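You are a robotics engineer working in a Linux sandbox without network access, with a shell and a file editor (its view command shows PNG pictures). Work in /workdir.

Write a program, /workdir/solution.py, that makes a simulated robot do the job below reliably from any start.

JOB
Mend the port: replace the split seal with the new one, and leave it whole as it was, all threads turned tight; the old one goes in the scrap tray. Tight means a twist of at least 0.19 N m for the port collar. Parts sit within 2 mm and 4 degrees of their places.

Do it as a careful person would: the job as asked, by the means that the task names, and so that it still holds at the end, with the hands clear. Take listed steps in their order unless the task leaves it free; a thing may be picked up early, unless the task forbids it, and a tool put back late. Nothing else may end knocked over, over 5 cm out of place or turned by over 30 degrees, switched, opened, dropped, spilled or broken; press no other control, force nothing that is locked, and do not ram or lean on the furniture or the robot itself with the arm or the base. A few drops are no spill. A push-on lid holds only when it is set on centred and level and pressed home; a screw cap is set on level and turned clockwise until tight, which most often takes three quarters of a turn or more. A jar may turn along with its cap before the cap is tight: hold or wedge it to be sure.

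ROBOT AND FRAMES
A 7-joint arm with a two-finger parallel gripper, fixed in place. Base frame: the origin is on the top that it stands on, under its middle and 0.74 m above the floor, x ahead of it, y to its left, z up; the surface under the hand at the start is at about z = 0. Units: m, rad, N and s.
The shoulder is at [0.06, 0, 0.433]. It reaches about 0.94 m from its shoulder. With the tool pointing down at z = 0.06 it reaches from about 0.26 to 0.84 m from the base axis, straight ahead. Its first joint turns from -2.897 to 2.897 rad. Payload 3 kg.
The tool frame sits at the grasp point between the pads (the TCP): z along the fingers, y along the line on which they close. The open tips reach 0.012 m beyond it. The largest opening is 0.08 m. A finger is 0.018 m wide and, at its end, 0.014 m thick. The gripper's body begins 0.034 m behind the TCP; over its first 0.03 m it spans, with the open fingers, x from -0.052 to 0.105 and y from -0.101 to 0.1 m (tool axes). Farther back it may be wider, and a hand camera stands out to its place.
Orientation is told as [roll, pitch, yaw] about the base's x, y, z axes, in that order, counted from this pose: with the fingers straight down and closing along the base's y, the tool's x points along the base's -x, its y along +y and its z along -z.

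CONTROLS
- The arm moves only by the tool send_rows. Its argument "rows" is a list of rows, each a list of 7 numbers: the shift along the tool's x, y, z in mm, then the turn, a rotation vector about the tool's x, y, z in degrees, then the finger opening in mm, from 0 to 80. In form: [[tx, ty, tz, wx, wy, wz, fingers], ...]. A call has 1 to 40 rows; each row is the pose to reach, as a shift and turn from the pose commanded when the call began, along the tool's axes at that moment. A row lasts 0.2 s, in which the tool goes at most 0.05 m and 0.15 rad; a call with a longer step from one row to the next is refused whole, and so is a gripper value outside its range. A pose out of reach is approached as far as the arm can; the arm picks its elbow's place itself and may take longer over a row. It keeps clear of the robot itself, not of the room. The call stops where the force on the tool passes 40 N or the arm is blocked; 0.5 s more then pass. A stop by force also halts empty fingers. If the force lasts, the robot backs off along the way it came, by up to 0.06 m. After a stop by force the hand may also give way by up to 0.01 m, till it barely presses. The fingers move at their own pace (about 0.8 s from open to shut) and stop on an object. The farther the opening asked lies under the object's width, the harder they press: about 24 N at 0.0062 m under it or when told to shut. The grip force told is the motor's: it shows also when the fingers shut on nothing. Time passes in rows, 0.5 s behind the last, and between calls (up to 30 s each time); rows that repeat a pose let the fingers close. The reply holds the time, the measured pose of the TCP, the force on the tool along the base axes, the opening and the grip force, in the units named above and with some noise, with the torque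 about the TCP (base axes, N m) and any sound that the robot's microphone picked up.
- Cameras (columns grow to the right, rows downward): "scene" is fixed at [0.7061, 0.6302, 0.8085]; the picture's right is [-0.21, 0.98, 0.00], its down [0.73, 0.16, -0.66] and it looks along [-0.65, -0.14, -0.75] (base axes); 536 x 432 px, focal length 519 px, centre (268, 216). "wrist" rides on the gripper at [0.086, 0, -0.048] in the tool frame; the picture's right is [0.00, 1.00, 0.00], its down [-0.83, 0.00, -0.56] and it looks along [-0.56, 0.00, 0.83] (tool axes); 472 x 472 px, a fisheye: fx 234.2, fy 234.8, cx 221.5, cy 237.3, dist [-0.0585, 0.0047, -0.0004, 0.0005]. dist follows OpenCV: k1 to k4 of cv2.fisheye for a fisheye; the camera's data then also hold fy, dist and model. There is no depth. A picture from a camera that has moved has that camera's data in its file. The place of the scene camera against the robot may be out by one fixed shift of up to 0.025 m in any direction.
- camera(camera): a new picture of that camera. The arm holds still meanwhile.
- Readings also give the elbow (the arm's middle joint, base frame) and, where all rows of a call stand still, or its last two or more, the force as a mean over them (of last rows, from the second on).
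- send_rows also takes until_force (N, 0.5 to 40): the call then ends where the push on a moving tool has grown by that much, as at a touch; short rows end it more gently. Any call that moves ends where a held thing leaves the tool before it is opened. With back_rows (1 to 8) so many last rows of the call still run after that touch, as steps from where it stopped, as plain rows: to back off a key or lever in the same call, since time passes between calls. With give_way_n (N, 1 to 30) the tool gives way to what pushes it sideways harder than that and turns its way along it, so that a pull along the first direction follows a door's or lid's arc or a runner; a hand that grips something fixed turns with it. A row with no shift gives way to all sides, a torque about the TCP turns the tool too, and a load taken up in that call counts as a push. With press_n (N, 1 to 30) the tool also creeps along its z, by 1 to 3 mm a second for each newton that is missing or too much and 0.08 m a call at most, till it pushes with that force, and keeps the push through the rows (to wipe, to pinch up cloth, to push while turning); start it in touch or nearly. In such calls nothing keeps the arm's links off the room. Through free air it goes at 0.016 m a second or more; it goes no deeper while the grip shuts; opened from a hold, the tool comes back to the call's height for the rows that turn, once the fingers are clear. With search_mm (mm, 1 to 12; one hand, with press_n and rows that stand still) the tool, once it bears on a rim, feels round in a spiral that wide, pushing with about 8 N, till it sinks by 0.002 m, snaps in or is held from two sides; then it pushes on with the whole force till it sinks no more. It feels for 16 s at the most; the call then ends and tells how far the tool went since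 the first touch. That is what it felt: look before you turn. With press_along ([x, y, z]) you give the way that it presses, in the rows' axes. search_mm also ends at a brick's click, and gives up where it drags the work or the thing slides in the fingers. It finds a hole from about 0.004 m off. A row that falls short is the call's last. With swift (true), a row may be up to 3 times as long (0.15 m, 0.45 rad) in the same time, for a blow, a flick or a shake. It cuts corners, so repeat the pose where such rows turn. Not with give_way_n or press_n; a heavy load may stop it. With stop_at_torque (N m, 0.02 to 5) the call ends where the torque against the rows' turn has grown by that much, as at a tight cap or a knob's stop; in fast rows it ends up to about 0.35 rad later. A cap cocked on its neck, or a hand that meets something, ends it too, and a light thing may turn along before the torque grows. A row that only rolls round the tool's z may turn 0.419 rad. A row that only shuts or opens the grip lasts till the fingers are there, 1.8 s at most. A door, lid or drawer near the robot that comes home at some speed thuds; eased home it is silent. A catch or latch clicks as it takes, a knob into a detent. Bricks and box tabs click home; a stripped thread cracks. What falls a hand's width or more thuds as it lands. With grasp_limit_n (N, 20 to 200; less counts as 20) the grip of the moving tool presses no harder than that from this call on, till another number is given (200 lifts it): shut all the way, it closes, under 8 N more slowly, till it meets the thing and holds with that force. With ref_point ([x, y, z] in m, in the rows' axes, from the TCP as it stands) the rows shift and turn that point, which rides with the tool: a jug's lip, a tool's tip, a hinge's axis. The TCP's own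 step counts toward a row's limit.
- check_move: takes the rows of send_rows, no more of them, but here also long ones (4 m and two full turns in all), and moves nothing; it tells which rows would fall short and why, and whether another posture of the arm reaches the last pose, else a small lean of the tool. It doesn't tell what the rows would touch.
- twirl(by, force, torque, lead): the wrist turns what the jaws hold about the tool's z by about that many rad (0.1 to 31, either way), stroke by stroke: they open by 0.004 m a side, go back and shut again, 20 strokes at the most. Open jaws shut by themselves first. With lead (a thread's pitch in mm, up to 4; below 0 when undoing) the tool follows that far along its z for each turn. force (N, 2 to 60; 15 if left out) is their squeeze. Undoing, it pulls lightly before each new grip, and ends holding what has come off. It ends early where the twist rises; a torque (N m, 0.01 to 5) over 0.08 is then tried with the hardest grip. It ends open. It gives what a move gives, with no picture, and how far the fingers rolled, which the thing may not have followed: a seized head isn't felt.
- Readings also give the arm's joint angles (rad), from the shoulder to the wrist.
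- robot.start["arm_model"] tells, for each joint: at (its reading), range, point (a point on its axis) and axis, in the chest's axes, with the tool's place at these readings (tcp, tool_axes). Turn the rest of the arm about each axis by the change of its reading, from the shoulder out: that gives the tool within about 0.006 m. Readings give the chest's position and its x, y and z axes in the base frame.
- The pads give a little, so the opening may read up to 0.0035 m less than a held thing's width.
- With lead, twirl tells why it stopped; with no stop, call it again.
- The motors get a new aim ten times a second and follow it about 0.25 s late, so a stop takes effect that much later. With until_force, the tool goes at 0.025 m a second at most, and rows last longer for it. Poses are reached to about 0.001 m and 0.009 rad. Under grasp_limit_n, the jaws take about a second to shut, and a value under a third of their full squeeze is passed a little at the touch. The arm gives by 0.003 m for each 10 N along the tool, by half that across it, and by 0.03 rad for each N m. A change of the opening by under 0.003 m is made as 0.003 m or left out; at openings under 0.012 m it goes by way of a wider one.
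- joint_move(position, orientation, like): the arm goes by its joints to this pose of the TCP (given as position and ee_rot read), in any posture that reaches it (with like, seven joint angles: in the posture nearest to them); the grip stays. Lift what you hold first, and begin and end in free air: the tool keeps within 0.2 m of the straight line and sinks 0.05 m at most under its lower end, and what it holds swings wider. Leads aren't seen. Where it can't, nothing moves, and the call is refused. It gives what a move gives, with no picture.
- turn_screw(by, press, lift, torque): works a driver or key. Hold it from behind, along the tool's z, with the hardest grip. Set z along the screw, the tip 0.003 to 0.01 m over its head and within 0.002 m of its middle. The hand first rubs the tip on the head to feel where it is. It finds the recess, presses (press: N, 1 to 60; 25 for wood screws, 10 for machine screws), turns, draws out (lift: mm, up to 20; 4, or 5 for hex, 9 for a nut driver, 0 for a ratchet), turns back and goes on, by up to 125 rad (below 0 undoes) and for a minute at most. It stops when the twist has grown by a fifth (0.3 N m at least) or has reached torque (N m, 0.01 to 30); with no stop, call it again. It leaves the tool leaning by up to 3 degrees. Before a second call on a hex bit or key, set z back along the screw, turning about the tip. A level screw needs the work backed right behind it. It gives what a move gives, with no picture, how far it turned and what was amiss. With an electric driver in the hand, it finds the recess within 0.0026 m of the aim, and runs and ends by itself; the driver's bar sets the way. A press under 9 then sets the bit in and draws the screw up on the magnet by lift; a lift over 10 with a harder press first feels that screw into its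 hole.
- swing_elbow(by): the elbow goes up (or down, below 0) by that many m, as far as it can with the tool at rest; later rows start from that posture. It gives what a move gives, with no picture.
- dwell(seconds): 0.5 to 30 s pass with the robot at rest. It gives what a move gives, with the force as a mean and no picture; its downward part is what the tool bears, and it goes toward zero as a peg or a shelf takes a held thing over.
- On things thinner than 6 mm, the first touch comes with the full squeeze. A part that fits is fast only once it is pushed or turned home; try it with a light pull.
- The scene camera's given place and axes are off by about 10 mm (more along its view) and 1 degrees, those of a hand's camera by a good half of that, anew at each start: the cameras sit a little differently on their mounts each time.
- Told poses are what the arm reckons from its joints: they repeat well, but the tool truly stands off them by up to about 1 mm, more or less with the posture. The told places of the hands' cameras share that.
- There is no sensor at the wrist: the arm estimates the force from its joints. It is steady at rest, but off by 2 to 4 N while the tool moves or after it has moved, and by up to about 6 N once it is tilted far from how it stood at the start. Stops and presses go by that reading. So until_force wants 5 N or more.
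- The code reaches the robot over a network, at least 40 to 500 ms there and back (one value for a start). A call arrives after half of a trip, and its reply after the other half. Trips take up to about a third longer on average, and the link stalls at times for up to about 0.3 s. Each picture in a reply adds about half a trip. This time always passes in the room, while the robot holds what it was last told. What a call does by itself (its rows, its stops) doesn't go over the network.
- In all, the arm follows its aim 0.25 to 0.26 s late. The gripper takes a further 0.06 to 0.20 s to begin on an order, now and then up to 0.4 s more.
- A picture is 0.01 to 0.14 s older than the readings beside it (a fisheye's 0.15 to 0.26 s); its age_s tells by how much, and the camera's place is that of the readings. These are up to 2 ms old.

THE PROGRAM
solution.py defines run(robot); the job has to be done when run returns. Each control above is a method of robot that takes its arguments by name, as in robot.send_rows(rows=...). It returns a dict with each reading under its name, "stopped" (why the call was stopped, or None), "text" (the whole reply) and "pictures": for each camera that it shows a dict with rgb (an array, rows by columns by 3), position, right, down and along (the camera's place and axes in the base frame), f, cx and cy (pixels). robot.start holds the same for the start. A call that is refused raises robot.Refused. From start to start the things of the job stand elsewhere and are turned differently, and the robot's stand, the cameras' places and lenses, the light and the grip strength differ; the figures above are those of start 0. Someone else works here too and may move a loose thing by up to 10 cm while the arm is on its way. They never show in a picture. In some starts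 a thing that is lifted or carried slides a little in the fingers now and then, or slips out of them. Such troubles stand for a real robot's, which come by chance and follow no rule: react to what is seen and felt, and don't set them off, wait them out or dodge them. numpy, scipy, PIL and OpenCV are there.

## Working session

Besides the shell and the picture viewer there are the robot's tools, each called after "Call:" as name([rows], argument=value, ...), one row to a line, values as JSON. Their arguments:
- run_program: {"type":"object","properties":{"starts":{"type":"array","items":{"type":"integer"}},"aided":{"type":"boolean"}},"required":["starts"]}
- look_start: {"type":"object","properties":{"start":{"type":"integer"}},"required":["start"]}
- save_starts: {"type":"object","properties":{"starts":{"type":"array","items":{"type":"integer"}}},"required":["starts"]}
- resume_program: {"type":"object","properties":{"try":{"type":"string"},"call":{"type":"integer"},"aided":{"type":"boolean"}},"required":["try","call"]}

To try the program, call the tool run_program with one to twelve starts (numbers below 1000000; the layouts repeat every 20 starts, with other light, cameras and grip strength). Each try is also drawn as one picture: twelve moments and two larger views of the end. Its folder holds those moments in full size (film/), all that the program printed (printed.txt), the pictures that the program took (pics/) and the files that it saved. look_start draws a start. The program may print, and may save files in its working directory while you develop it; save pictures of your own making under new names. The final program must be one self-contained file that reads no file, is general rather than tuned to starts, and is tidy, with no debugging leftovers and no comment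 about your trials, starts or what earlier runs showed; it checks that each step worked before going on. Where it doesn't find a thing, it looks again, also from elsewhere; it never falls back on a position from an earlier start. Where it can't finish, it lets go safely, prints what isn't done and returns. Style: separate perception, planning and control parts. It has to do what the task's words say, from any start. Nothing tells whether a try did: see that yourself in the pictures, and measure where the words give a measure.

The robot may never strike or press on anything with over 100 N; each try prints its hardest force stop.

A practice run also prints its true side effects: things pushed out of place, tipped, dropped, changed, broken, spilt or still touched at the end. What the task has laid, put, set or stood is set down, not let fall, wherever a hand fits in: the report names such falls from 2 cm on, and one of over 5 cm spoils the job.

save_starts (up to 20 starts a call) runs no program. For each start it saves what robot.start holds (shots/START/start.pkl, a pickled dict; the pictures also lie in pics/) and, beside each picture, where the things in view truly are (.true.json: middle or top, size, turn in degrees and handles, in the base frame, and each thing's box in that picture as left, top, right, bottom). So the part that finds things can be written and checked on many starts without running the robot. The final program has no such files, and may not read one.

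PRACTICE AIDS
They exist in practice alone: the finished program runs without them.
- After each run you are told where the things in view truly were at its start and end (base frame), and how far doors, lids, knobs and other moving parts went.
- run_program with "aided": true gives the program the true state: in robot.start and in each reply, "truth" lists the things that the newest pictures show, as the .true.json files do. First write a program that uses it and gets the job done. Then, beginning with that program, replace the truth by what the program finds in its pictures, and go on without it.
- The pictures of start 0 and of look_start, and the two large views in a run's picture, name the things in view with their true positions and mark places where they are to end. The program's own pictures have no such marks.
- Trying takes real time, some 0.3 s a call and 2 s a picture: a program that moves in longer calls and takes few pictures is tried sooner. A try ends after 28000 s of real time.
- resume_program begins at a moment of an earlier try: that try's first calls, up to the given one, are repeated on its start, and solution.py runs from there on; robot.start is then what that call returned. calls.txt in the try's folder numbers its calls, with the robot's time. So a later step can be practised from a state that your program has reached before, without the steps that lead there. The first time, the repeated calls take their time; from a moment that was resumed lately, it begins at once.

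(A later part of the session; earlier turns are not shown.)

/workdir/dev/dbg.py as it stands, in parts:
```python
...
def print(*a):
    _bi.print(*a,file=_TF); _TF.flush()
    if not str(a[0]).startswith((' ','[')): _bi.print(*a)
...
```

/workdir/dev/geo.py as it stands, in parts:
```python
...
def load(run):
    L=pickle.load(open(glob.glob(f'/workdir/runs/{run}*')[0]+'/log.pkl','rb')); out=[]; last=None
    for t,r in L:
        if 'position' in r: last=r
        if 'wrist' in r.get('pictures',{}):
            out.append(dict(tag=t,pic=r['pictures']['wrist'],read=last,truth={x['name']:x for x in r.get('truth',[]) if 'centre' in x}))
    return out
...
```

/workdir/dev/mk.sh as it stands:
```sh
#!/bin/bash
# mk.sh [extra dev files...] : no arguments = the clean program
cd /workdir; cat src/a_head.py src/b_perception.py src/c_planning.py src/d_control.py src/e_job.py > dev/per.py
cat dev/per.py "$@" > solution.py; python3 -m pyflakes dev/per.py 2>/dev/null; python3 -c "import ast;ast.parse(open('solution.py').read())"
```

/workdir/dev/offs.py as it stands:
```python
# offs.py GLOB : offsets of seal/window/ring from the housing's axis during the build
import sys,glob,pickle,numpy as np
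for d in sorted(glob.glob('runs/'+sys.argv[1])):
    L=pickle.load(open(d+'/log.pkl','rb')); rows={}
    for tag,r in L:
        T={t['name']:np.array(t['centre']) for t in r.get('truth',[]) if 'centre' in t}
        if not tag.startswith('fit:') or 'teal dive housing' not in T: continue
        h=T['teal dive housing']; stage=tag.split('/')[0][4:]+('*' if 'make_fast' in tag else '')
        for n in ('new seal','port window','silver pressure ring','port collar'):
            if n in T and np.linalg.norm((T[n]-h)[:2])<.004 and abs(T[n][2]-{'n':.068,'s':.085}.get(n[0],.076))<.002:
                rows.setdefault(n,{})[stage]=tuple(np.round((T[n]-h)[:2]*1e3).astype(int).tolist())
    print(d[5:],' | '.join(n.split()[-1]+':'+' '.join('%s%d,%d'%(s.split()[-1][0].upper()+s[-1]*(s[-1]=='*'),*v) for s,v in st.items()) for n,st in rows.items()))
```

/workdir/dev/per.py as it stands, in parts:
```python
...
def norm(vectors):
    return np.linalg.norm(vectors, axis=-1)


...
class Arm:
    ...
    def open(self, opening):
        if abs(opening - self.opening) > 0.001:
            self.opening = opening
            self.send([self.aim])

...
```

Call:
run_program(starts=[85,86,87,88,89,90,91,92,96,99,100,102], aided=true)

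```text
start 85: the program ran to its end; ended at 1079 s after 718 calls; force stops 0; side effects: none; picture: runs/051_start85/film.png
truly, at the start (base frame, m): new seal middle [0.432, 0.191, 0.012], turned -47.0 degrees; port window middle [0.47, 0.29, 0.076], turned 0.0 degrees; silver pressure ring middle [0.47, 0.29, 0.085], turned 0.0 degrees; port collar middle [0.47, 0.29, 0.076], turned 0.0 degrees; scrap tray top [0.67, 0.265, 0.012], turned 0.0 degrees; teal dive housing middle [0.47, 0.29, 0.039], turned 0.0 degrees; housing repair board middle [0.47, 0.295, 0.008], turned 0.0 degrees; scrap tray middle [0.67, 0.265, 0.019], turned 0.0 degrees
truly, at the end (base frame, m): port window middle [0.47, 0.29, 0.076], turned -90.0 degrees; silver pressure ring middle [0.47, 0.29, 0.085], turned 44.0 degrees; port collar middle [0.47, 0.29, 0.076], turned -104.0 degrees; split seal middle [0.67, 0.265, 0.016], turned 131.0 degrees; scrap tray top [0.67, 0.265, 0.012], turned 0.0 degrees; teal dive housing middle [0.47, 0.29, 0.039], turned -1.0 degrees; scrap tray middle [0.67, 0.265, 0.019], turned 0.0 degrees; housing repair board middle [0.47, 0.295, 0.008], turned 0.0 degrees; housing port leaflet middle [0.391, 0.553, 0.133], turned 0.0 degrees
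The port is mended.
setbacks 4

start 86: the program ran to its end; ended at 1104 s after 766 calls; force stops 0; side effects: none; picture: runs/051_start86/film.png
truly, at the start (base frame, m): new seal middle [0.321, 0.263, 0.012], turned -12.0 degrees; port window middle [0.52, 0.24, 0.076], turned 0.0 degrees; silver pressure ring middle [0.52, 0.24, 0.085], turned 0.0 degrees; port collar middle [0.52, 0.24, 0.076], turned 0.0 degrees; scrap tray top [0.72, 0.215, 0.012], turned 0.0 degrees; teal dive housing middle [0.52, 0.24, 0.039], turned 0.0 degrees; housing repair board middle [0.52, 0.245, 0.008], turned 0.0 degrees
truly, at the end (base frame, m): port window middle [0.521, 0.24, 0.076], turned -151.0 degrees; silver pressure ring middle [0.522, 0.241, 0.085], turned -31.0 degrees; port collar middle [0.52, 0.24, 0.076], turned -93.0 degrees; split seal middle [0.721, 0.215, 0.016], turned -136.0 degrees; scrap tray top [0.721, 0.215, 0.012], turned 0.0 degrees; scrap tray middle [0.721, 0.215, 0.019], turned 0.0 degrees; teal dive housing middle [0.52, 0.24, 0.039], turned -1.0 degrees; housing repair board middle [0.52, 0.245, 0.008], turned 0.0 degrees; housing port leaflet middle [0.5, 0.516, 0.133], turned -4.0 degrees
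The port is mended.
setbacks 7

start 87: the program ran to its end; ended at 1026 s after 776 calls; force stops 0; side effects: none; picture: runs/051_start87/film.png
truly, at the start (base frame, m): new seal middle [0.233, 0.262, 0.011], turned -59.0 degrees; port window middle [0.52, 0.29, 0.076], turned 0.0 degrees; silver pressure ring middle [0.52, 0.29, 0.085], turned 0.0 degrees; port collar middle [0.52, 0.29, 0.076], turned 0.0 degrees; scrap tray top [0.72, 0.265, 0.012], turned 0.0 degrees; teal dive housing middle [0.52, 0.29, 0.039], turned 0.0 degrees; housing repair board middle [0.52, 0.295, 0.008], turned 0.0 degrees
truly, at the end (base frame, m): port window middle [0.52, 0.289, 0.076], turned -179.0 degrees; silver pressure ring middle [0.519, 0.289, 0.085], turned 15.0 degrees; port collar middle [0.52, 0.29, 0.076], turned -96.0 degrees; split seal middle [0.72, 0.265, 0.016], turned 130.0 degrees; scrap tray top [0.72, 0.265, 0.012], turned 0.0 degrees; teal dive housing middle [0.52, 0.29, 0.039], turned -1.0 degrees; scrap tray middle [0.72, 0.265, 0.019], turned 0.0 degrees; housing repair board middle [0.52, 0.295, 0.008], turned 0.0 degrees; housing port leaflet middle [0.598, 0.542, 0.133], turned 0.0 degrees
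The port is mended.
setbacks 5

start 88: the program ran to its end; ended at 969 s after 730 calls; force stops 0; side effects: none; picture: runs/051_start88/film.png
truly, at the start (base frame, m): new seal middle [0.257, 0.21, 0.012], turned -176.0 degrees; port window middle [0.52, 0.19, 0.076], turned 0.0 degrees; silver pressure ring middle [0.52, 0.19, 0.085], turned 0.0 degrees; port collar middle [0.52, 0.19, 0.076], turned 0.0 degrees; scrap tray top [0.72, 0.165, 0.012], turned 0.0 degrees; housing port leaflet middle [0.536, 0.456, 0.133], turned 2.0 degrees; teal dive housing middle [0.52, 0.19, 0.039], turned 0.0 degrees; housing repair board middle [0.52, 0.195, 0.008], turned 0.0 degrees
truly, at the end (base frame, m): port window middle [0.52, 0.189, 0.076], turned 168.0 degrees; silver pressure ring middle [0.521, 0.189, 0.085], turned 14.0 degrees; port collar middle [0.52, 0.19, 0.076], turned -53.0 degrees; split seal middle [0.72, 0.163, 0.016], turned 135.0 degrees; scrap tray top [0.72, 0.165, 0.012], turned 0.0 degrees; scrap tray middle [0.72, 0.165, 0.019], turned 0.0 degrees; teal dive housing middle [0.52, 0.19, 0.039], turned -1.0 degrees; housing repair board middle [0.52, 0.195, 0.008], turned 0.0 degrees; housing port leaflet middle [0.536, 0.456, 0.133], turned 2.0 degrees
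Trying again: the fingers did not get hold of the new seal.
The port is mended.
setbacks 7

start 89: the program ran to its end; ended at 1270 s after 910 calls; force stops 0; side effects: none; picture: runs/051_start89/film.png
truly, at the start (base frame, m): new seal middle [0.015, -0.253, 0.01], turned -35.0 degrees; port window middle [0.14, -0.42, 0.076], turned -90.0 degrees; silver pressure ring middle [0.14, -0.42, 0.085], turned -90.0 degrees; port collar middle [0.14, -0.42, 0.076], turned -90.0 degrees; scrap tray top [0.115, -0.62, 0.012], turned -90.0 degrees; teal dive housing middle [0.14, -0.42, 0.039], turned -90.0 degrees; housing repair board middle [0.145, -0.42, 0.008], turned -90.0 degrees; scrap tray middle [0.115, -0.62, 0.019], turned -90.0 degrees; housing port leaflet middle [0.393, -0.366, 0.133], turned -91.0 degrees
truly, at the end (base frame, m): port window middle [0.141, -0.421, 0.076], turned 31.0 degrees; silver pressure ring middle [0.141, -0.421, 0.085], turned -57.0 degrees; port collar middle [0.14, -0.42, 0.076], turned 3.0 degrees; split seal middle [0.116, -0.62, 0.016], turned -152.0 degrees; scrap tray top [0.115, -0.62, 0.012], turned -90.0 degrees; scrap tray middle [0.115, -0.62, 0.019], turned -90.0 degrees; teal dive housing middle [0.14, -0.42, 0.039], turned -91.0 degrees; housing repair board middle [0.145, -0.42, 0.008], turned -90.0 degrees; housing port leaflet middle [0.393, -0.366, 0.133], turned -91.0 degrees
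Trying again: the part slipped out of the fingers.
The port is mended.
setbacks 6

start 90: the program ran to its end; ended at 1445 s after 994 calls; force stops 1, the hardest at 40 N; side effects: none; picture: runs/051_start90/film.png
truly, at the start (base frame, m): new seal middle [0.009, 0.336, 0.012], turned -180.0 degrees; port window middle [0.163, 0.431, 0.076], turned 45.0 degrees; silver pressure ring middle [0.163, 0.431, 0.085], turned 45.0 degrees; port collar middle [0.163, 0.431, 0.076], turned 45.0 degrees; scrap tray top [0.322, 0.555, 0.012], turned 45.0 degrees; housing port leaflet middle [-0.005, 0.662, 0.133], turned 48.0 degrees; teal dive housing middle [0.163, 0.431, 0.039], turned 45.0 degrees; housing repair board middle [0.159, 0.435, 0.008], turned 45.0 degrees
truly, at the end (base frame, m): port window middle [0.163, 0.431, 0.076], turned 89.0 degrees; silver pressure ring middle [0.163, 0.432, 0.085], turned 180.0 degrees; port collar middle [0.163, 0.431, 0.076], turned 58.0 degrees; split seal middle [0.322, 0.555, 0.016], turned 146.0 degrees; scrap tray top [0.322, 0.556, 0.012], turned 45.0 degrees; scrap tray middle [0.322, 0.556, 0.019], turned 45.0 degrees; teal dive housing middle [0.163, 0.431, 0.039], turned 44.0 degrees; housing repair board middle [0.159, 0.435, 0.008], turned 45.0 degrees; housing port leaflet middle [-0.005, 0.662, 0.133], turned 48.0 degrees
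Trying again: the part slipped out of the fingers.
Trying again: there was no room to take the split seal.
Trying again: the fingers met something on their way to the split seal.
Trying again: the fingers met something on their way to the split seal.
Trying again: the part slipped out of the fingers.
Trying again: the part slipped out of the fingers.
The port is mended.
setbacks 10

start 91: the program ran to its end; ended at 1403 s after 825 calls; force stops 0; side effects: none; picture: runs/051_start91/film.png
truly, at the start (base frame, m): new seal middle [0.022, 0.354, 0.012], turned 18.0 degrees; port window middle [0.163, 0.573, 0.076], turned 45.0 degrees; silver pressure ring middle [0.163, 0.573, 0.085], turned 45.0 degrees; port collar middle [0.163, 0.573, 0.076], turned 45.0 degrees; split seal middle [0.163, 0.573, 0.068], turned 45.0 degrees; scrap tray top [0.322, 0.697, 0.012], turned 45.0 degrees; teal dive housing middle [0.163, 0.573, 0.039], turned 45.0 degrees; housing repair board middle [0.159, 0.576, 0.008], turned 45.0 degrees; scrap tray middle [0.322, 0.697, 0.019], turned 45.0 degrees
truly, at the end (base frame, m): port window middle [0.162, 0.574, 0.076], turned -152.0 degrees; silver pressure ring middle [0.163, 0.574, 0.085], turned 74.0 degrees; port collar middle [0.163, 0.573, 0.076], turned -31.0 degrees; split seal middle [0.321, 0.698, 0.016], turned -55.0 degrees; scrap tray top [0.322, 0.697, 0.012], turned 45.0 degrees; scrap tray middle [0.322, 0.697, 0.019], turned 45.0 degrees; teal dive housing middle [0.163, 0.573, 0.039], turned 44.0 degrees; housing repair board middle [0.159, 0.577, 0.008], turned 45.0 degrees; housing port leaflet middle [-0.024, 0.745, 0.133], turned 43.0 degrees
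The port is mended.
setbacks 5

start 92: the program ran to its end; ended at 1048 s after 790 calls; force stops 0; side effects: none; picture: runs/051_start92/film.png
truly, at the start (base frame, m): new seal middle [0.306, 0.223, 0.012], turned 78.0 degrees; port window middle [0.52, 0.19, 0.076], turned 0.0 degrees; silver pressure ring middle [0.52, 0.19, 0.085], turned 0.0 degrees; port collar middle [0.52, 0.19, 0.076], turned 0.0 degrees; scrap tray top [0.72, 0.165, 0.012], turned 0.0 degrees; housing port leaflet middle [0.576, 0.444, 0.133], turned -2.0 degrees; teal dive housing middle [0.52, 0.19, 0.039], turned 0.0 degrees; housing repair board middle [0.52, 0.195, 0.008], turned 0.0 degrees; scrap tray middle [0.72, 0.165, 0.019], turned 0.0 degrees
truly, at the end (base frame, m): port window middle [0.52, 0.19, 0.076], turned 146.0 degrees; silver pressure ring middle [0.52, 0.19, 0.085], turned -9.0 degrees; port collar middle [0.52, 0.19, 0.076], turned 111.0 degrees; split seal middle [0.721, 0.164, 0.016], turned 130.0 degrees; scrap tray top [0.72, 0.165, 0.012], turned 0.0 degrees; scrap tray middle [0.72, 0.165, 0.019], turned 0.0 degrees; teal dive housing middle [0.52, 0.19, 0.039], turned -1.0 degrees; housing repair board middle [0.52, 0.195, 0.008], turned 0.0 degrees; housing port leaflet middle [0.576, 0.444, 0.133], turned -2.0 degrees
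Trying again: the part slipped out of the fingers.
The port is mended.
setbacks 5

start 96: the program ran to its end; ended at 1031 s after 649 calls; force stops 0; side effects: none; picture: runs/051_start96/film.png
truly, at the start (base frame, m): new seal middle [0.295, -0.361, 0.012], turned -108.0 degrees; port window middle [0.29, -0.52, 0.076], turned -90.0 degrees; port collar middle [0.29, -0.52, 0.076], turned -90.0 degrees; scrap tray top [0.265, -0.72, 0.012], turned -90.0 degrees
truly, at the end (base frame, m): port window middle [0.29, -0.519, 0.076], turned 105.0 degrees; silver pressure ring middle [0.29, -0.519, 0.085], turned 57.0 degrees; port collar middle [0.29, -0.52, 0.076], turned 176.0 degrees; split seal middle [0.266, -0.719, 0.016], turned 29.0 degrees; scrap tray top [0.265, -0.72, 0.012], turned -90.0 degrees; scrap tray middle [0.265, -0.72, 0.019], turned -90.0 degrees; teal dive housing middle [0.29, -0.52, 0.039], turned -91.0 degrees; housing repair board middle [0.295, -0.52, 0.008], turned -90.0 degrees; housing port leaflet middle [0.574, -0.553, 0.133], turned -90.0 degrees
The port is mended.
setbacks 6

start 99: the program ran to its end; ended at 1584 s after 1028 calls; force stops 0; side effects: none; picture: runs/051_start99/film.png
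truly, at the start (base frame, m): new seal middle [0.28, 0.229, 0.012], turned -4.0 degrees; port window middle [0.42, 0.24, 0.076], turned 0.0 degrees; silver pressure ring middle [0.42, 0.24, 0.085], turned 0.0 degrees; port collar middle [0.42, 0.24, 0.076], turned 0.0 degrees; scrap tray top [0.375, 0.132, 0.012], turned -178.0 degrees; housing port leaflet middle [0.397, 0.512, 0.133], turned -4.0 degrees; teal dive housing middle [0.42, 0.24, 0.039], turned 0.0 degrees; housing repair board middle [0.42, 0.245, 0.008], turned 0.0 degrees; scrap tray middle [0.375, 0.132, 0.019], turned -178.0 degrees
truly, at the end (base frame, m): new seal middle [0.42, 0.24, 0.068], turned -170.0 degrees; port window middle [0.42, 0.24, 0.076], turned 112.0 degrees; silver pressure ring middle [0.421, 0.24, 0.085], turned -47.0 degrees; port collar middle [0.42, 0.24, 0.076], turned -26.0 degrees; split seal middle [0.375, 0.127, 0.016], turned -167.0 degrees; scrap tray top [0.375, 0.131, 0.012], turned -179.0 degrees; teal dive housing middle [0.42, 0.24, 0.039], turned -1.0 degrees; scrap tray middle [0.375, 0.131, 0.019], turned -179.0 degrees; housing repair board middle [0.42, 0.245, 0.008], turned 0.0 degrees; housing port leaflet middle [0.397, 0.512, 0.133], turned -4.0 degrees
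Trying again: there was no room to take the split seal.
The port is mended.
setbacks 7

start 100: the program ran to its end; ended at 1072 s after 825 calls; force stops 0; side effects: none; picture: runs/051_start100/film.png
truly, at the start (base frame, m): new seal middle [0.069, 0.367, 0.012], turned -167.0 degrees; port window middle [0.163, 0.573, 0.076], turned 45.0 degrees; port collar middle [0.163, 0.573, 0.076], turned 45.0 degrees; scrap tray top [0.214, 0.469, 0.012], turned 157.0 degrees; housing port leaflet middle [0.002, 0.816, 0.133], turned 46.0 degrees
truly, at the end (base frame, m): new seal middle [0.163, 0.573, 0.068], turned 111.0 degrees; port window middle [0.163, 0.573, 0.076], turned -120.0 degrees; silver pressure ring middle [0.163, 0.572, 0.085], turned 34.0 degrees; port collar middle [0.163, 0.573, 0.076], turned -34.0 degrees; split seal middle [0.215, 0.469, 0.016], turned 57.0 degrees; scrap tray top [0.214, 0.469, 0.012], turned 157.0 degrees; teal dive housing middle [0.163, 0.573, 0.039], turned 44.0 degrees; scrap tray middle [0.214, 0.469, 0.019], turned 157.0 degrees; housing repair board middle [0.159, 0.576, 0.008], turned 45.0 degrees; housing port leaflet middle [0.002, 0.816, 0.133], turned 46.0 degrees
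The port is mended.
setbacks 6

start 102: the program ran to its end; ended at 1044 s after 696 calls; force stops 0; side effects: none; picture: runs/051_start102/film.png
truly, at the start (base frame, m): new seal middle [0.377, 0.199, 0.004], turned 25.0 degrees; port window middle [0.403, -0.007, 0.076], turned -135.0 degrees; silver pressure ring middle [0.403, -0.007, 0.085], turned -135.0 degrees; port collar middle [0.403, -0.007, 0.076], turned -135.0 degrees; split seal middle [0.403, -0.007, 0.068], turned -135.0 degrees; scrap tray top [0.244, -0.131, 0.012], turned -135.0 degrees; housing port leaflet middle [0.591, -0.195, 0.133], turned -133.0 degrees; teal dive housing middle [0.403, -0.007, 0.039], turned -135.0 degrees; scrap tray middle [0.244, -0.131, 0.019], turned -135.0 degrees; housing repair board middle [0.407, -0.011, 0.008], turned -135.0 degrees
truly, at the end (base frame, m): new seal middle [0.404, -0.007, 0.068], turned 138.0 degrees; port window middle [0.404, -0.007, 0.076], turned -172.0 degrees; silver pressure ring middle [0.404, -0.007, 0.085], turned 43.0 degrees; port collar middle [0.403, -0.007, 0.076], turned -10.0 degrees; split seal middle [0.257, -0.13, 0.016], turned 16.0 degrees; scrap tray top [0.244, -0.131, 0.012], turned -135.0 degrees; scrap tray middle [0.244, -0.131, 0.019], turned -135.0 degrees; teal dive housing middle [0.403, -0.007, 0.039], turned -136.0 degrees; housing repair board middle [0.407, -0.011, 0.008], turned -135.0 degrees; housing port leaflet middle [0.591, -0.195, 0.133], turned -133.0 degrees
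Trying again: the part slipped out of the fingers.
Trying again: the part slipped out of the fingers.
The port is mended.
setbacks 5
```

```bash
cd /workdir; cat > dev/dither.py <<'E'
# dither.py GLOB : stack offsets averaged over the calls of the screwing phase (the housing jiggles, which dithers the rounding)
import sys,glob,pickle,numpy as np
np.set_printoptions(precision=1,suppress=True,linewidth=200,sign=' ',floatmode='fixed')
for d in sorted(glob.glob('runs/'+sys.argv[1])):
    try: L=pickle.load(open(d+'/log.pkl','rb'))
    except Exception: continue
    rows=[]
    for tag,r in L:
        if 'make_fast:port collar' not in tag: continue
        T={t['name']:np.array(t['centre'])[:2]*1e3 for t in r.get('truth',[]) if 'centre' in t}
        h=T.get('teal dive housing',T.get('port collar'))
        if h is not None: rows.append([T.get(n,h*np.nan)-h for n in ('new seal','port window','silver pressure ring')])
    if not rows: continue
    rows=np.array(rows); k=len(rows)//2
    a,b=np.nanmean(rows[:k],0),np.nanmean(rows[k:],0)
    print(d[5:].ljust(13),'early',a[2],'late: seal',b[0],'win',b[1],'ring',b[2],'|%.1f|'%np.linalg.norm(b[2]),' all |%.1f|'%np.linalg.norm(np.nanmean(rows,0)[2]))
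E
python3 dev/dither.py '05[01]_*' 2>/dev/null; python3 dev/place.py '051_*' | tail -4; python3 dev/offs.py '051_start86'
```

```text
050_start70   early [ 0.4  0.1] late: seal [ 0.4  0.9] win [ 0.4  0.9] ring [ 0.4  0.5] |0.6|  all |0.5|
050_start71   early [ 0.0  1.3] late: seal [ 0.0  1.0] win [-0.0  1.0] ring [ 0.0  2.0] |2.0|  all |1.7|
050_start72   early [-0.1 -0.8] late: seal [ 0.3 -0.1] win [ 0.0 -0.0] ring [ 0.0 -0.9] |0.9|  all |0.9|
050_start73   early [ 1.1 -0.4] late: seal [ 1.0 -0.0] win [ 1.0  0.1] ring [ 1.0  0.0] |1.0|  all |1.0|
050_start74   early [-1.0 -0.3] late: seal [ 0.0  0.0] win [ 0.0  0.5] ring [-0.4 -0.4] |0.6|  all |0.8|
050_start75   early [ 0.1 -0.4] late: seal [ 0.0  0.0] win [ 1.0  0.1] ring [ 0.5  0.6] |0.8|  all |0.3|
050_start77   early [ 0.1  0.1] late: seal [ 0.0  0.0] win [ 0.0  0.0] ring [ 0.0  0.0] |0.0|  all |0.1|
050_start78   early [-0.3  0.0] late: seal [ 0.0  0.0] win [ 0.0  0.0] ring [ 0.1  0.0] |0.1|  all |0.1|
050_start80   early [ 0.0  1.0] late: seal [ 0.0  1.0] win [-1.0  2.0] ring [ 0.0  2.0] |2.0|  all |1.5|
050_start81   early [ 0.7 -0.5] late: seal [ 0.9  0.0] win [ 1.0  0.0] ring [ 1.0 -0.1] |1.0|  all |0.9|
050_start83   early [ 0.8 -0.2] late: seal [ 0.0  0.0] win [ 0.0 -0.8] ring [ 0.5 -0.8] |1.0|  all |0.8|
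050_start84   early [-0.2 -0.1] late: seal [ 0.0  0.0] win [ 0.0 -1.0] ring [-1.0 -1.0] |1.4|  all |0.8|
051_start100  early [ 1.2 -0.0] late: seal [ 0.2  0.0] win [ 0.7  0.0] ring [ 0.6 -1.0] |1.2|  all |1.1|
051_start102  early [ 0.8  0.2] late: seal [ 1.0  0.0] win [ 1.0  0.0] ring [ 1.0  0.0] |1.0|  all |0.9|
051_start85   early [ 0.0  0.2] late: seal [ 0.0  0.0] win [ 0.0  0.0] ring [ 0.0  0.0] |0.0|  all |0.1|
051_start86   early [ 1.0  0.5] late: seal [ 0.4  0.5] win [ 0.9  0.6] ring [ 1.4  1.0] |1.7|  all |1.4|
051_start87   early [-0.3 -0.1] late: seal [ 0.0  0.0] win [ 0.0 -1.0] ring [-1.0 -1.0] |1.4|  all |0.8|
051_start88   early [ 0.4 -0.5] late: seal [ 0.2  0.0] win [ 0.2 -0.9] ring [ 0.5 -1.1] |1.2|  all |0.9|
051_start89   early [ 0.5 -1.3] late: seal [ 0.4 -1.0] win [ 0.8 -1.0] ring [ 0.5 -1.0] |1.1|  all |1.3|
051_start90   early [-0.0  0.6] late: seal [ 0.0  0.1] win [ 0.0  0.0] ring [ 0.0  0.9] |0.9|  all |0.8|
051_start91   early [-0.3  1.3] late: seal [ 0.0  0.8] win [-1.0  0.8] ring [-0.6  1.4] |1.5|  all |1.4|
051_start92   early [ 0.1  0.9] late: seal [-0.0  0.0] win [-0.1  0.0] ring [ 0.0  0.5] |0.5|  all |0.7|
051_start96   early [-0.2  0.1] late: seal [ 0.0  0.6] win [-0.3  0.8] ring [ 0.0  0.8] |0.8|  all |0.4|
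051_start99   early [ 0.7 -0.0] late: seal [ 0.0  0.0] win [ 0.0  0.0] ring [ 0.5  0.0] |0.5|  all |0.6|
new seal 15 mean [  0.    0.1   0.2 -16.5  -0.3 -16.4] std [ 0.9  0.9  0.8  0.6  0.4  0.5] max [ 1.4  1.4  1.4  2.   2. ]
port window 13 mean [ 0.1  0.3 -0.   0.2 -0.2  0.2] std [ 1.2  0.9  0.8  0.6  0.6  0.5] max [ 1.4  2.2  2.2  2.2  2.8]
pressure ring 12 mean [-0.4 -0.4 -0.1 -0.1 -0.4 -0. ] std [ 1.1  1.2  0.6  0.7  0.6  0.7] max [ 1.4  2.   2.   2.2  3.6]
port collar 12 mean [-0.2 -0.2  0.1  0.1  0.3 -0. ] std [ 0.8  0.6  0.6  0.6  0.4  0.6] max [ 1.   1.   1.   1.4  2.2]
051_start86 seal:S*1,1 W1,1 W*1,1 R1,1 R*0,0 C0,1 C*1,0 | window:W1,1 W*1,1 R1,1 R*0,0 C1,1 C*1,0 | ring:R2,1 R*1,0 C1,1 C*2,1 | collar:C*0,0
```

```bash
cd /workdir && dev/mk.sh && wc -l solution.py && python -m pyflakes solution.py; grep -n -i -E "debug|dbg|trial|start [0-9]|earlier run|truth|open\(|pickle|imwrite|save" solution.py | head -20; awk 'length>120' solution.py | wc -l
```

```text
1707 solution.py
370:    """Breed the best of many trial spots to fit the views ever more finely.
416:    """The few of many trial places that look most like the part lying level, best first."""
950:    height, trials = pose.position[2], []
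954:        trials.append((np.ceil(lack / 0.002), height))
957:            return min(trials)[1]
1133:    def open(self, opening):
1263:                    arm.open(min(arm.gap + 0.012, WIDEST))
1472:            self.arm.open(hold.opening)
1480:        self.arm.open(opening)
1508:            arm.open(grasp.grip.opening)
1535:        arm.open(0.0)
1637:            arm.open(grips(NECK)[0].opening)
1645:        self.arm.open(COLLAR_GRIP.opening)
0
python3.13: No module named pyflakes
```

```bash
cd /workdir && sed -n 1,520p solution.py
```

```text
"""Replace the split seal in the port of a dive housing.

The port is a stack of round parts on the housing's neck: seal, window,
pressure ring and the collar that is screwed over them.  The program takes the
stack apart, lays the split seal in the scrap tray, builds the stack up again
on the new seal and turns the collar tight.

Perception fits the outlines of the parts to pictures of the wrist camera,
planning picks grasps, set-down places and ways that keep the hand clear,
control drives the arm, and the job ties them together and checks each step.
Lengths are in metres and in the base frame, angles in radians.
"""
from collections import namedtuple
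from contextlib import contextmanager
from copy import copy
from functools import cached_property

import cv2
import numpy as np
from scipy.optimize import least_squares
from scipy.spatial.transform import Rotation

# =============================================================================
# The things of the job
# =============================================================================

# A part is a short tube with a hole of radius `bore` and edges rounded by `fillet`.
# `foot` is a boss under the tube, `seat` the height of its middle in the finished
# port, and `depth` how far the tips reach down its side.  Soft parts are taken by
# their wall.
Part = namedtuple("Part", "name colour radius bore height fillet foot seat depth soft")
COLLAR = Part("port collar", "dark", 0.0253, 0.0165, 0.035, 0.0, 0.0, 0.0755, 0.020, False)
RING = Part("pressure ring", "pale", 0.020, 0.016, 0.008, 0.0008, 0.0, 0.085, 0.0067, False)
WINDOW = Part("port window", "dark", 0.020, 0.0155, 0.009, 0.001, 0.003, 0.0765, 0.0075, False)
SPLIT_SEAL = Part("split seal", "brown", 0.020, 0.016, 0.008, 0.0005, 0.0, 0.068, 0.005, True)
NEW_SEAL = SPLIT_SEAL._replace(name="new seal", colour="orange", fillet=0.0013)
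NECK = Part("bare neck", "pale", 0.0207, 0.0158, 0.012, 0.0, 0.0, 0.058, 0.0, False)

BOARD_HALF, BOARD_TOP = (0.285, 0.125), 0.008
HOUSING_HALF, HOUSING_TOP = (0.048, 0.035), 0.052
NEST_HALF, NEST_TOP = (0.056, 0.043), 0.015
TRAY_HALF, TRAY_FLOOR, TRAY_RIM = 0.045, 0.012, 0.030
LEAFLET_LEAN = 0.34
THREAD_PITCH, THREAD_LENGTH = 0.0015, 0.0045

SHOULDER = np.array([0.06, 0.0, 0.433])
WIDEST = 0.08                               # opening of the fingers
TIP = 0.0123                                # the tips reach this far beyond the TCP
CAMERA = np.array([0.086, 0.0, -0.048])     # the wrist camera in the tool frame

# =============================================================================
# Geometry
# =============================================================================

UP = np.array([0.0, 0.0, 1.0])
HAND_DOWN = np.diag([-1.0, 1.0, -1.0])

Pose = namedtuple("Pose", "position axes")      # of the tool; the axes are columns
Spot = namedtuple("Spot", "centre axis")        # of a part


def norm(vectors):
    return np.linalg.norm(vectors, axis=-1)


def dot(a, b):
    return (a * b).sum(-1)


def unit(vectors):
    return vectors / (norm(vectors)[..., None] + 1e-12)


def wrap(angle):
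    return (angle + np.pi) % (2 * np.pi) - np.pi


def heading(yaw):
    return np.stack([np.cos(yaw), np.sin(yaw), np.zeros_like(yaw)], -1)


def at_height(point, z):
    return np.array([point[0], point[1], z])


def apart(a, b):
    """Level distance between points."""
    return norm((a - b)[..., :2])


def turn(vector):
    return Rotation.from_rotvec(vector).as_matrix()


def swing(a, b):
    """The shortest rotation vector that takes direction a to direction b."""
    normal = np.cross(a, b)
    return unit(normal) * np.arctan2(norm(normal), a @ b)


def tilt(axis):
    return np.arccos(np.clip(axis[2], -1.0, 1.0))


def upright(position, yaw):
    """The tool pose with the fingers straight down."""
    return Pose(np.asarray(position, float), turn(yaw * UP) @ HAND_DOWN)


def yaw_and_lean(pose):
    """Split an orientation into a turn about the vertical and a lean after it."""
    lean = swing(-UP, pose.axes[:, 2])
    level = turn(-lean) @ pose.axes @ HAND_DOWN
    return np.arctan2(level[1, 0], level[0, 0]), lean


def leans(pose):
    return bool(tilt(-pose.axes[:, 2]) > 0.05)


def righted(pose):
    return upright(pose.position, yaw_and_lean(pose)[0]) if leans(pose) else pose


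def shifted(pose, shift):
    return Pose(pose.position + shift, pose.axes)


def at_level(pose, z):
    return Pose(at_height(pose.position, z), pose.axes)


def backed(pose, distance):
    return shifted(pose, -distance * pose.axes[:, 2])


def grid(middle, reach, step):
    """A level square of points round `middle`, rows along y and columns along x."""
    ticks = np.arange(-reach, reach + step / 2, step)
    x, y = np.meshgrid(ticks, ticks)
    return middle + np.stack([x, y, np.zeros_like(x)], -1)


def box_points(low, high, step):
    """Points over the faces of a box."""
    ticks = [np.linspace(a, b, int(np.ceil((b - a) / step)) + 1) for a, b in zip(low, high)]
    points = np.stack(np.meshgrid(*ticks), -1).reshape(-1, 3)
    return points[((points == low) | (points == high)).any(1)]


def hand_pieces(opening):
    """The fingers and the palm, piece by piece, as points in the tool frame."""
    side = opening / 2
    finger = [box_points((-0.009, side, -0.008), (0.009, side + 0.014, TIP), 0.005),
              box_points((-0.010, side + 0.003, -0.034), (0.010, side + 0.026, -0.010), 0.008)]
    palm = [box_points((-0.019, y, -0.065), (0.019, y + 0.034, -0.034), 0.012)
            for y in np.linspace(-0.102, 0.068, 6)]
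    return finger + [piece * (1, -1, 1) for piece in finger] + palm


# The rest of the hand: the palm's back, the boxes on either side of it and the wrist.
HAND_BACK = np.vstack([box_points((-0.034, -0.102, -0.105), (0.034, 0.102, -0.065), 0.017),
                       box_points((-0.053, -0.021, -0.100), (-0.020, 0.021, -0.044), 0.011),
                       box_points((0.020, -0.021, -0.100), (0.106, 0.021, -0.047), 0.011),
                       box_points((-0.060, -0.060, -0.260), (0.060, 0.060, -0.105), 0.030)])


# =============================================================================
# Perception
# =============================================================================

# Colour classes by log brightness, log red/green and log blue/green, each
# counted from the grey of the board.
COLOURS = {
    "teal": lambda light, red, blue: red < -0.75,
    "greenish": lambda light, red, blue: (red < -0.45) & (blue < 0.15),
    "red": lambda light, red, blue: (red > 0.5) & (blue > -0.3 * red),
    "orange": lambda light, red, blue: (red > 0.33) & (blue < -0.4 * red),
    "brown": lambda light, red, blue: (abs(red - 0.22) < 0.15) & (blue < -0.04) & (light < 0.0),
    "dark": lambda light, red, blue: (light < -0.55) & (abs(red + 0.06) < 0.15) & (blue > -0.06),
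    "pale": lambda light, red, blue: (light > -0.55) & (abs(red + 0.03) < 0.1) & (abs(blue) < 0.07),
}
NEUTRAL = np.array([4.9, -0.03, 0.0])

Fit = namedtuple("Fit", "spot edge colour")     # with the shares of outline and colour that match
Marks = namedtuple("Marks", "points pixels normals")   # the normals' lengths are weights


class View:
    """A picture and the means to look up points of the room in it.

    Pixels are complex numbers, column + 1j * row.  `mount` is the shift and
    the turn, in camera axes, from the camera's told place to its true one.
    """

    def __init__(self, picture, mount=np.zeros(6), grey=NEUTRAL, tool=None, opening=0.0):
        self.picture, self.mount, self.grey = picture, mount, grey
        self.tool, self.opening = tool, opening
        self.told_axes = np.array([picture["right"], picture["down"], picture["along"]]).T
        self.rgb = cv2.GaussianBlur(picture["rgb"].astype(np.float32), (0, 0), 0.7)

    @property
    def eye(self):
        return self.picture["position"] + self.told_axes @ self.mount[:3]

    def project(self, points):
        lens = self.picture
        seen = (points - self.eye) @ (self.told_axes @ turn(self.mount[3:]))
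        side = np.hypot(seen[..., 0], seen[..., 1]) + 1e-12
        if "dist" in lens:
            angle = np.minimum(np.arctan2(side, seen[..., 2]), 1.8)
            scale = angle * np.polyval([*lens["dist"][::-1], 1.0], angle ** 2) / side
        else:
            scale = 1.0 / np.maximum(seen[..., 2], 1e-3)
        return (lens["cx"] + lens["f"] * scale * seen[..., 0]
                + 1j * (lens["cy"] + lens.get("fy", lens["f"]) * scale * seen[..., 1]))

    @staticmethod
    def lookup(image, pixels):
        rows = np.clip(np.rint(pixels.imag), 0, image.shape[0] - 1).astype(int)
        columns = np.clip(np.rint(pixels.real), 0, image.shape[1] - 1).astype(int)
        return image[rows, columns]

    @cached_property
    def clear(self):
        """Where the picture shows the room, rather than its border or the hand."""
        mask = np.zeros(self.rgb.shape[:2], np.uint8)
        mask[2:-2, 2:-2] = 1
        if self.tool is not None:
            rows, columns = np.indices(mask.shape)
            mask[np.hypot(columns - self.picture["cx"], rows - self.picture["cy"]) > self.picture["f"]] = 0
            for points in hand_pieces(self.opening):
                pixels = self.project(self.tool.position + points @ self.tool.axes.T)
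                corners = np.stack([pixels.real, pixels.imag], -1).astype(np.int32)
                cv2.fillConvexPoly(mask, cv2.convexHull(corners), 0)
        return mask > 0

    @cached_property
    def tones(self):
        red, green, blue = np.moveaxis(np.log(self.rgb + 8.0), -1, 0)
        return np.stack([(red + green + blue) / 3, red - green, blue - green], -1)

    def shows(self, colour, points):
        """Whether the picture has this colour at each point."""
        pixels = self.project(points)
        tones = self.lookup(self.tones, pixels) - self.grey
        return COLOURS[colour](*np.moveaxis(tones, -1, 0)) & self.lookup(self.clear, pixels)

    @cached_property
    def edges(self):
        """Edge maps from blurred to sharp: up to 1 long, at twice the gradient's angle."""
        level = np.sqrt(self.rgb + 8.0)
        gradient = cv2.Sobel(level, -1, 1, 0) + 1j * cv2.Sobel(level, -1, 0, 1)
        power = (abs(gradient) ** 2).sum(-1)
        floor = 5.0 * np.median(power[self.clear])
        field = (gradient ** 2).sum(-1) / (cv2.dilate(power, np.ones((3, 3))) + floor) * self.clear

        def blurred(sigma):
            return (cv2.GaussianBlur(field.real, (0, 0), sigma)
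                    + 1j * cv2.GaussianBlur(field.imag, (0, 0), sigma)) * max(sigma, 1.0)
        return {"coarse": blurred(2.4), "medium": blurred(1.2), "fine": field}


def rim(part, centres, axes, eye, count):
    """Axes turned toward the eye, directions round the rim, and the eye's distance from the axis."""
    sight = eye - centres
    axes = axes * np.where(dot(sight, axes) < 0, -1.0, 1.0)[:, None]
    across = unit(np.cross(axes, sight + 1e-7))
    toward = np.cross(across, axes)
    offset = dot(sight, toward)
    graze = np.arccos(part.radius / np.maximum(offset, part.radius))
    angles = np.tile((np.arange(count) + 0.5) * 2 * np.pi / count, (len(centres), 1))
    angles = np.column_stack([angles, graze, -graze])[..., None]
    return axes[:, None], np.cos(angles) * toward[:, None] + np.sin(angles) * across[:, None], offset


def outline(part, centres, axes, eye, count):
    """Points on the outline of a part in many spots, and the short step along it at each.

    The outline is the silhouette and, if an end is seen, the rim of the hole.
    """
    axes, radial, offset = rim(part, centres, axes, eye, count)
    radial, grazing = radial[:, :count], radial[:, count:]
    centres = centres[:, None]
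    face = centres + axes * part.height / 2
    around = np.cross(axes, radial) * 2 * np.pi / count

    sight = eye - face - part.radius * radial
    over_face, over_wall = dot(sight, axes)[..., None], dot(sight, radial)[..., None]
    outward = unit(over_face * radial - over_wall * axes)
    end = np.sign(dot(outward, axes))[..., None] * axes
    outer = centres + end * part.height / 2 + part.radius * radial + part.fillet * (outward - radial - end)
    outer_step = around * part.radius * ((over_face > 0) | (over_wall > 0))
    inner = face + np.where(over_face > 0, part.bore, part.radius) * radial
    inner_step = around * np.where(over_face > 0, 0.6 * part.bore, part.radius * (over_wall > 0))
    sides = [centres + part.radius * grazing + axes * part.height * share for share in (-0.33, 0.0, 0.33)]
    side_step = np.repeat(axes * part.height / 3 * (offset > 1.5 * part.radius)[:, None, None], 6, 1)
    return np.concatenate([outer, inner, *sides], 1), np.concatenate([outer_step, inner_step, side_step], 1)


def edge_match(view, part, centres, axes, sharpness, count=24):
    """For each spot, the share of the outline that lies on edges of the picture."""
    points, steps = outline(part, centres, axes, view.eye, count)
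    pixels = view.project(points)
    along = view.project(points + 0.01 * steps) - pixels
    length = abs(along) + 1e-12
    agreement = -(view.lookup(view.edges[sharpness], pixels) * (along / length).conj() ** 2).real
    seen = (length * view.lookup(view.clear, pixels)).sum(1)
    return (length * agreement).sum(1) / np.maximum(seen, 0.6 * length.sum(1))


def colour_match(view, part, centres, axes, count=16):
    """For each spot, the share of the part's near face that has its colour."""
    axes, radial, _ = rim(part, centres, axes, view.eye, count)
    points = centres[:, None] + axes * (part.height / 2 - 0.001) + radial[:, :count] * (part.radius - 0.002)
    seen = view.lookup(view.clear, view.project(points)).sum(1)
    return view.shows(part.colour, points).sum(1) / np.maximum(seen, 0.6 * count)


def merit(views, part, centres, axes, sharpness, count=24):
    edge = np.mean([edge_match(view, part, centres, axes, sharpness, count) for view in views], 0)
    colour = np.mean([colour_match(view, part, centres, axes) for view in views], 0)
    return edge * (0.3 + 0.7 * colour) + (0.0 if part.colour == "pale" else 0.2) * colour


def mark_edges(view, part, spot, reach):
    """Pair points of the part's outline with the strongest edge within `reach` pixels of each."""
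    points, steps = (array[0] for array in outline(part, spot.centre[None], spot.axis[None], view.eye, 72))
    pixels = view.project(points)
    along = view.project(points + 0.01 * steps) - pixels
    normals = 1j * along / (abs(along) + 1e-12)
    offsets = np.arange(-reach - 0.75, reach + 0.8, 0.25)
    probes = pixels[:, None] + offsets * normals[:, None]
    profile = cv2.remap(view.rgb, probes.real.astype(np.float32), probes.imag.astype(np.float32), cv2.INTER_LINEAR)
    strength, offsets = norm(profile[:, 6:] - profile[:, :-6]), offsets[3:-3]
    best, peak = strength.argmax(1), strength.max(1)
    weight = np.maximum(strength - 0.8 * peak[:, None], 0) * (abs(offsets - offsets[best, None]) < 1.3) + 1e-9
    found = pixels + normals * dot(weight, offsets) / weight.sum(1)
    good = (peak > 4) & (best > 0) & (best < len(offsets) - 1) & (abs(along) > 0) & view.lookup(view.clear, found)
    trust = np.where(norm(np.cross(points - spot.centre, spot.axis)) > part.bore + 0.001, 1.0, 0.3)
    return Marks(points[good], found[good], (trust * normals)[good])


def misses(view, marks, points):
    return ((view.project(points) - marks.pixels) * marks.normals.conj()).real


def refine(views, part, spot, may_tilt=0.1):
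    """Settle a part's spot on the edges that the views show."""
    for reach in (3.0, 2.0, 2.0):
        marks = [mark_edges(view, part, spot, reach) for view in views]

        def residuals(change):
            rotation = turn(change[3:] * may_tilt)
            return np.concatenate([change] + [
                misses(view, mark, spot.centre + 0.003 * change[:3] + (mark.points - spot.centre) @ rotation.T)
                for view, mark in zip(views, marks)])
        change = least_squares(residuals, np.zeros(6), loss="cauchy", f_scale=0.6, max_nfev=25).x
        spot = Spot(spot.centre + 0.003 * change[:3], turn(change[3:] * may_tilt) @ spot.axis)
    return judge(views, part, spot)


def judge(views, part, spot):
    centres, axes = spot.centre[None], spot.axis[None]
    return Fit(spot, min(edge_match(view, part, centres, axes, "fine", 72)[0] for view in views),
               np.mean([colour_match(view, part, centres, axes, 48)[0] for view in views]))


def evolve(views, part, centres, axes, floor=None):
    """Breed the best of many trial spots to fit the views ever more finely.

    Given the `floor` as a function of place, the part may tilt as long as it does not sink in.
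    """
    random = np.random.default_rng(0)
    for sharpness, keep, shift in (("coarse", 60, 0.002), ("coarse", 40, 0.0015), ("medium", 25, 0.001),
                                   ("medium", 10, 0.0005), ("fine", 1, 0.0)):
        scores = merit(views, part, centres, axes, sharpness)
        if floor:
            scores -= centres[:, 2] < floor(centres) + part.height / 2 - 0.004
        parents = np.tile(np.argsort(-scores)[:keep], 900 // keep)
        noise = shift * random.normal(size=(2, len(parents), 3)) * (np.arange(len(parents)) >= keep)[:, None]
        centres = centres[parents] + noise[0]
        axes = unit(axes[parents] + (50.0 if floor else 0.0) * noise[1])
    return refine(views, part, Spot(centres[0], axes[0]), 0.1 if floor else 0.0)


def fit_level(view, part, guess, spread):
    """The best fit of a level part within `spread` (per base axis) of a guessed centre."""
    centres = guess + np.random.default_rng(0).uniform(-1, 1, (1500, 3)) * spread
    return evolve([view], part, centres, np.tile(UP, (len(centres), 1)))


def fit_loose(views, part, guess, floor, spread=0.012, depth=0.0):
    """The best fit of a part that may lie any way near a guessed spot, or `depth` off it along the first sight."""
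    random = np.random.default_rng(0)
    count = 6000
    centres = (guess.centre + random.uniform(-spread, spread, (count, 3))
               + random.uniform(-depth, depth, (count, 1)) * unit(guess.centre - views[0].eye))
    kinds = [UP, guess.axis, heading(random.uniform(0, np.pi, count)), unit(random.normal(size=(count, 3)))]
    axes = np.choose(random.integers(len(kinds), size=(count, 1)), kinds)
    return evolve(views, part, centres, unit(axes + 0.05 * random.normal(size=(count, 3))), floor)


def top_axis(view, part, spot):
    """The part's axis, pointing to its top.  Only the collar's ends differ: a flat lip and a wide mouth."""
    if part != COLLAR:
        return spot.axis if spot.axis[2] > 0 else -spot.axis
    axes, radial, _ = rim(part, spot.centre[None], spot.axis[None], view.eye, 24)
    face = spot.centre + axes[0] * part.height / 2
    inner, outer = (view.lookup(view.tones, view.project(face + radius * radial[0]))[:, 0]
                    for radius in (part.bore + 0.0025, part.radius - 0.0018))
    return axes[0, 0] if np.median(abs(inner - outer)) < 0.25 else -axes[0, 0]


def likely_places(view, part, centres, count):
    """The few of many trial places that look most like the part lying level, best first."""
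    centres = centres[view.lookup(view.clear, view.project(centres))]
    scores = np.concatenate([np.zeros(0)] + [merit([view], part, chunk, np.tile(UP, (len(chunk), 1)), "coarse", 16)
                             for chunk in np.array_split(centres, len(centres) // 4000 + 1) if len(chunk)])
    places = []
    while len(places) < count and scores.max(initial=0.0) > 0.12:
        places.append(centres[scores.argmax()])
        scores[apart(centres, places[-1]) < 0.02] = 0.0
    return places


def calibrate(views, guess):
    """Find the camera's true mount from views of the collar on the port.

    Returns the mount, the port's place and the median miss in pixels.
    """
    mount = np.zeros(6)
    spots = [fit_level(view, COLLAR, guess, 0.018).spot for view in views]
    for reach in (2.0, 3.0, 2.0, 2.0):
        marks = [mark_edges(view, COLLAR, spot, reach) for view, spot in zip(views, spots)]

        def residuals(unknown):
            centre = guess + 0.005 * at_height(unknown[6:], 0.0)
            for view in views:
                view.mount = unknown[:6] * np.repeat([0.005, 0.01], 3)
            return np.concatenate([0.5 * unknown[:6]] + [misses(view, mark, mark.points - spot.centre + centre)
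                                                         for view, mark, spot in zip(views, marks, spots)])
        rough = least_squares(residuals, np.zeros(8), loss="soft_l1").x
        unknown = least_squares(residuals, rough, loss="cauchy", f_scale=0.6).x
        miss = np.median(abs(residuals(unknown)))
        mount, guess = views[0].mount, guess + 0.005 * at_height(unknown[6:], 0.0)
        spots = [Spot(guess, UP)] * len(views)
    return mount, guess, miss


Patch = namedtuple("Patch", "centre yaw length width")


def colour_patches(view, colour, middle, reach, least_area):
    """Rectangles round the patches of a colour on the level plane through `middle`, with gaps bridged."""
    step = reach / 250
    points = grid(middle, reach, step)
    mask = cv2.medianBlur(view.shows(colour, points).astype(np.uint8), 3)
    mask = cv2.morphologyEx(mask, cv2.MORPH_CLOSE, np.ones((2 * int(0.018 / step) + 1,) * 2))
    patches = []
    for contour in cv2.findContours(mask, cv2.RETR_EXTERNAL, cv2.CHAIN_APPROX_SIMPLE)[0]:
        if cv2.contourArea(cv2.convexHull(contour)) * step ** 2 > least_area:
            centre, (a, b), angle = cv2.minAreaRect(contour)
            patches.append(Patch(points[0, 0] + step * at_height(centre, 0.0),
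                                 np.radians(angle + 90 * (b > a)), step * max(a, b), step * min(a, b)))
    return patches


def housing_patches(view, middle, reach):
    """Teal patches of about the housing's size, those with most bare board round them first."""
    def board_round(patch):
        ring = at_height(patch.centre, BOARD_TOP) + 0.1 * heading(np.linspace(0, 2 * np.pi, 60))
        return view.shows("pale", ring).mean() + view.shows("teal", grid(patch.centre, 0.04, 0.004)).mean()
    patches = colour_patches(view, "teal", at_height(middle, HOUSING_TOP), reach, 0.003)
    return sorted((patch for patch in patches if patch.length < 0.2), key=board_round, reverse=True)


def board_grey(view, port):
    ring = at_height(port, BOARD_TOP) + 0.1 * heading(np.linspace(0, 2 * np.pi, 200))
    return np.median(view.lookup(view.tones, view.project(ring)), 0)


def leaflet_prints(view, port, side):
    """How many points beyond the board on this side of the port show the leaflet's greenish prints."""
    points = grid(at_height(port, 0.06), 0.35, 0.005)
    return (view.shows("greenish", points) & ((points - port) @ side > 0.12)).sum()


def leaflet_foot(view, port, side):
    """The way from the port to the leaflet's lower edge, where the table's colour ends; None if it is not there."""
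    if leaflet_prints(view, port, side) < 30:
        return None
    distances = np.arange(0.143, 0.2, 0.001)
    strip = port + distances[:, None, None] * side + np.linspace(-0.1, 0.1, 40)[:, None] * np.cross(UP, side)
    profile = np.median(view.lookup(view.tones, view.project(strip)), 1)[:, 1:]
    return (distances[np.argmax(norm(profile - profile[0]) > 0.15)] - 0.004) * side


def tray_patches(view, middle, reach):
    """Red patches that may be the tray or a piece of it, the largest first."""
    patches = colour_patches(view, "red", at_height(middle, TRAY_RIM), reach, 0.001)
    return sorted((patch for patch in patches if patch.length < 0.15), key=lambda patch: -patch.width)


def bare_board(view, places, radius):
    """For each place, whether the view shows nothing but the board round it."""
    disc = grid(np.zeros(3), radius, 0.005).reshape(-1, 3)
    return view.shows("pale", places[:, None] + disc[norm(disc) <= radius]).mean(1) > 0.97


def came_along(before, after, colour, middle, reach):
    """Whether the coloured thing at `middle` moved with the hand between two views."""
    points = grid(middle, reach, reach / 60)
    was = before.shows(colour, points)
    moved = points + after.tool.position - before.tool.position
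    both = before.lookup(before.clear, before.project(points)) & after.lookup(after.clear, after.project(points))
    return ((was ^ after.shows(colour, moved)) & both).sum() < ((was ^ after.shows(colour, points)) & both).sum()


def matches(fit):
```

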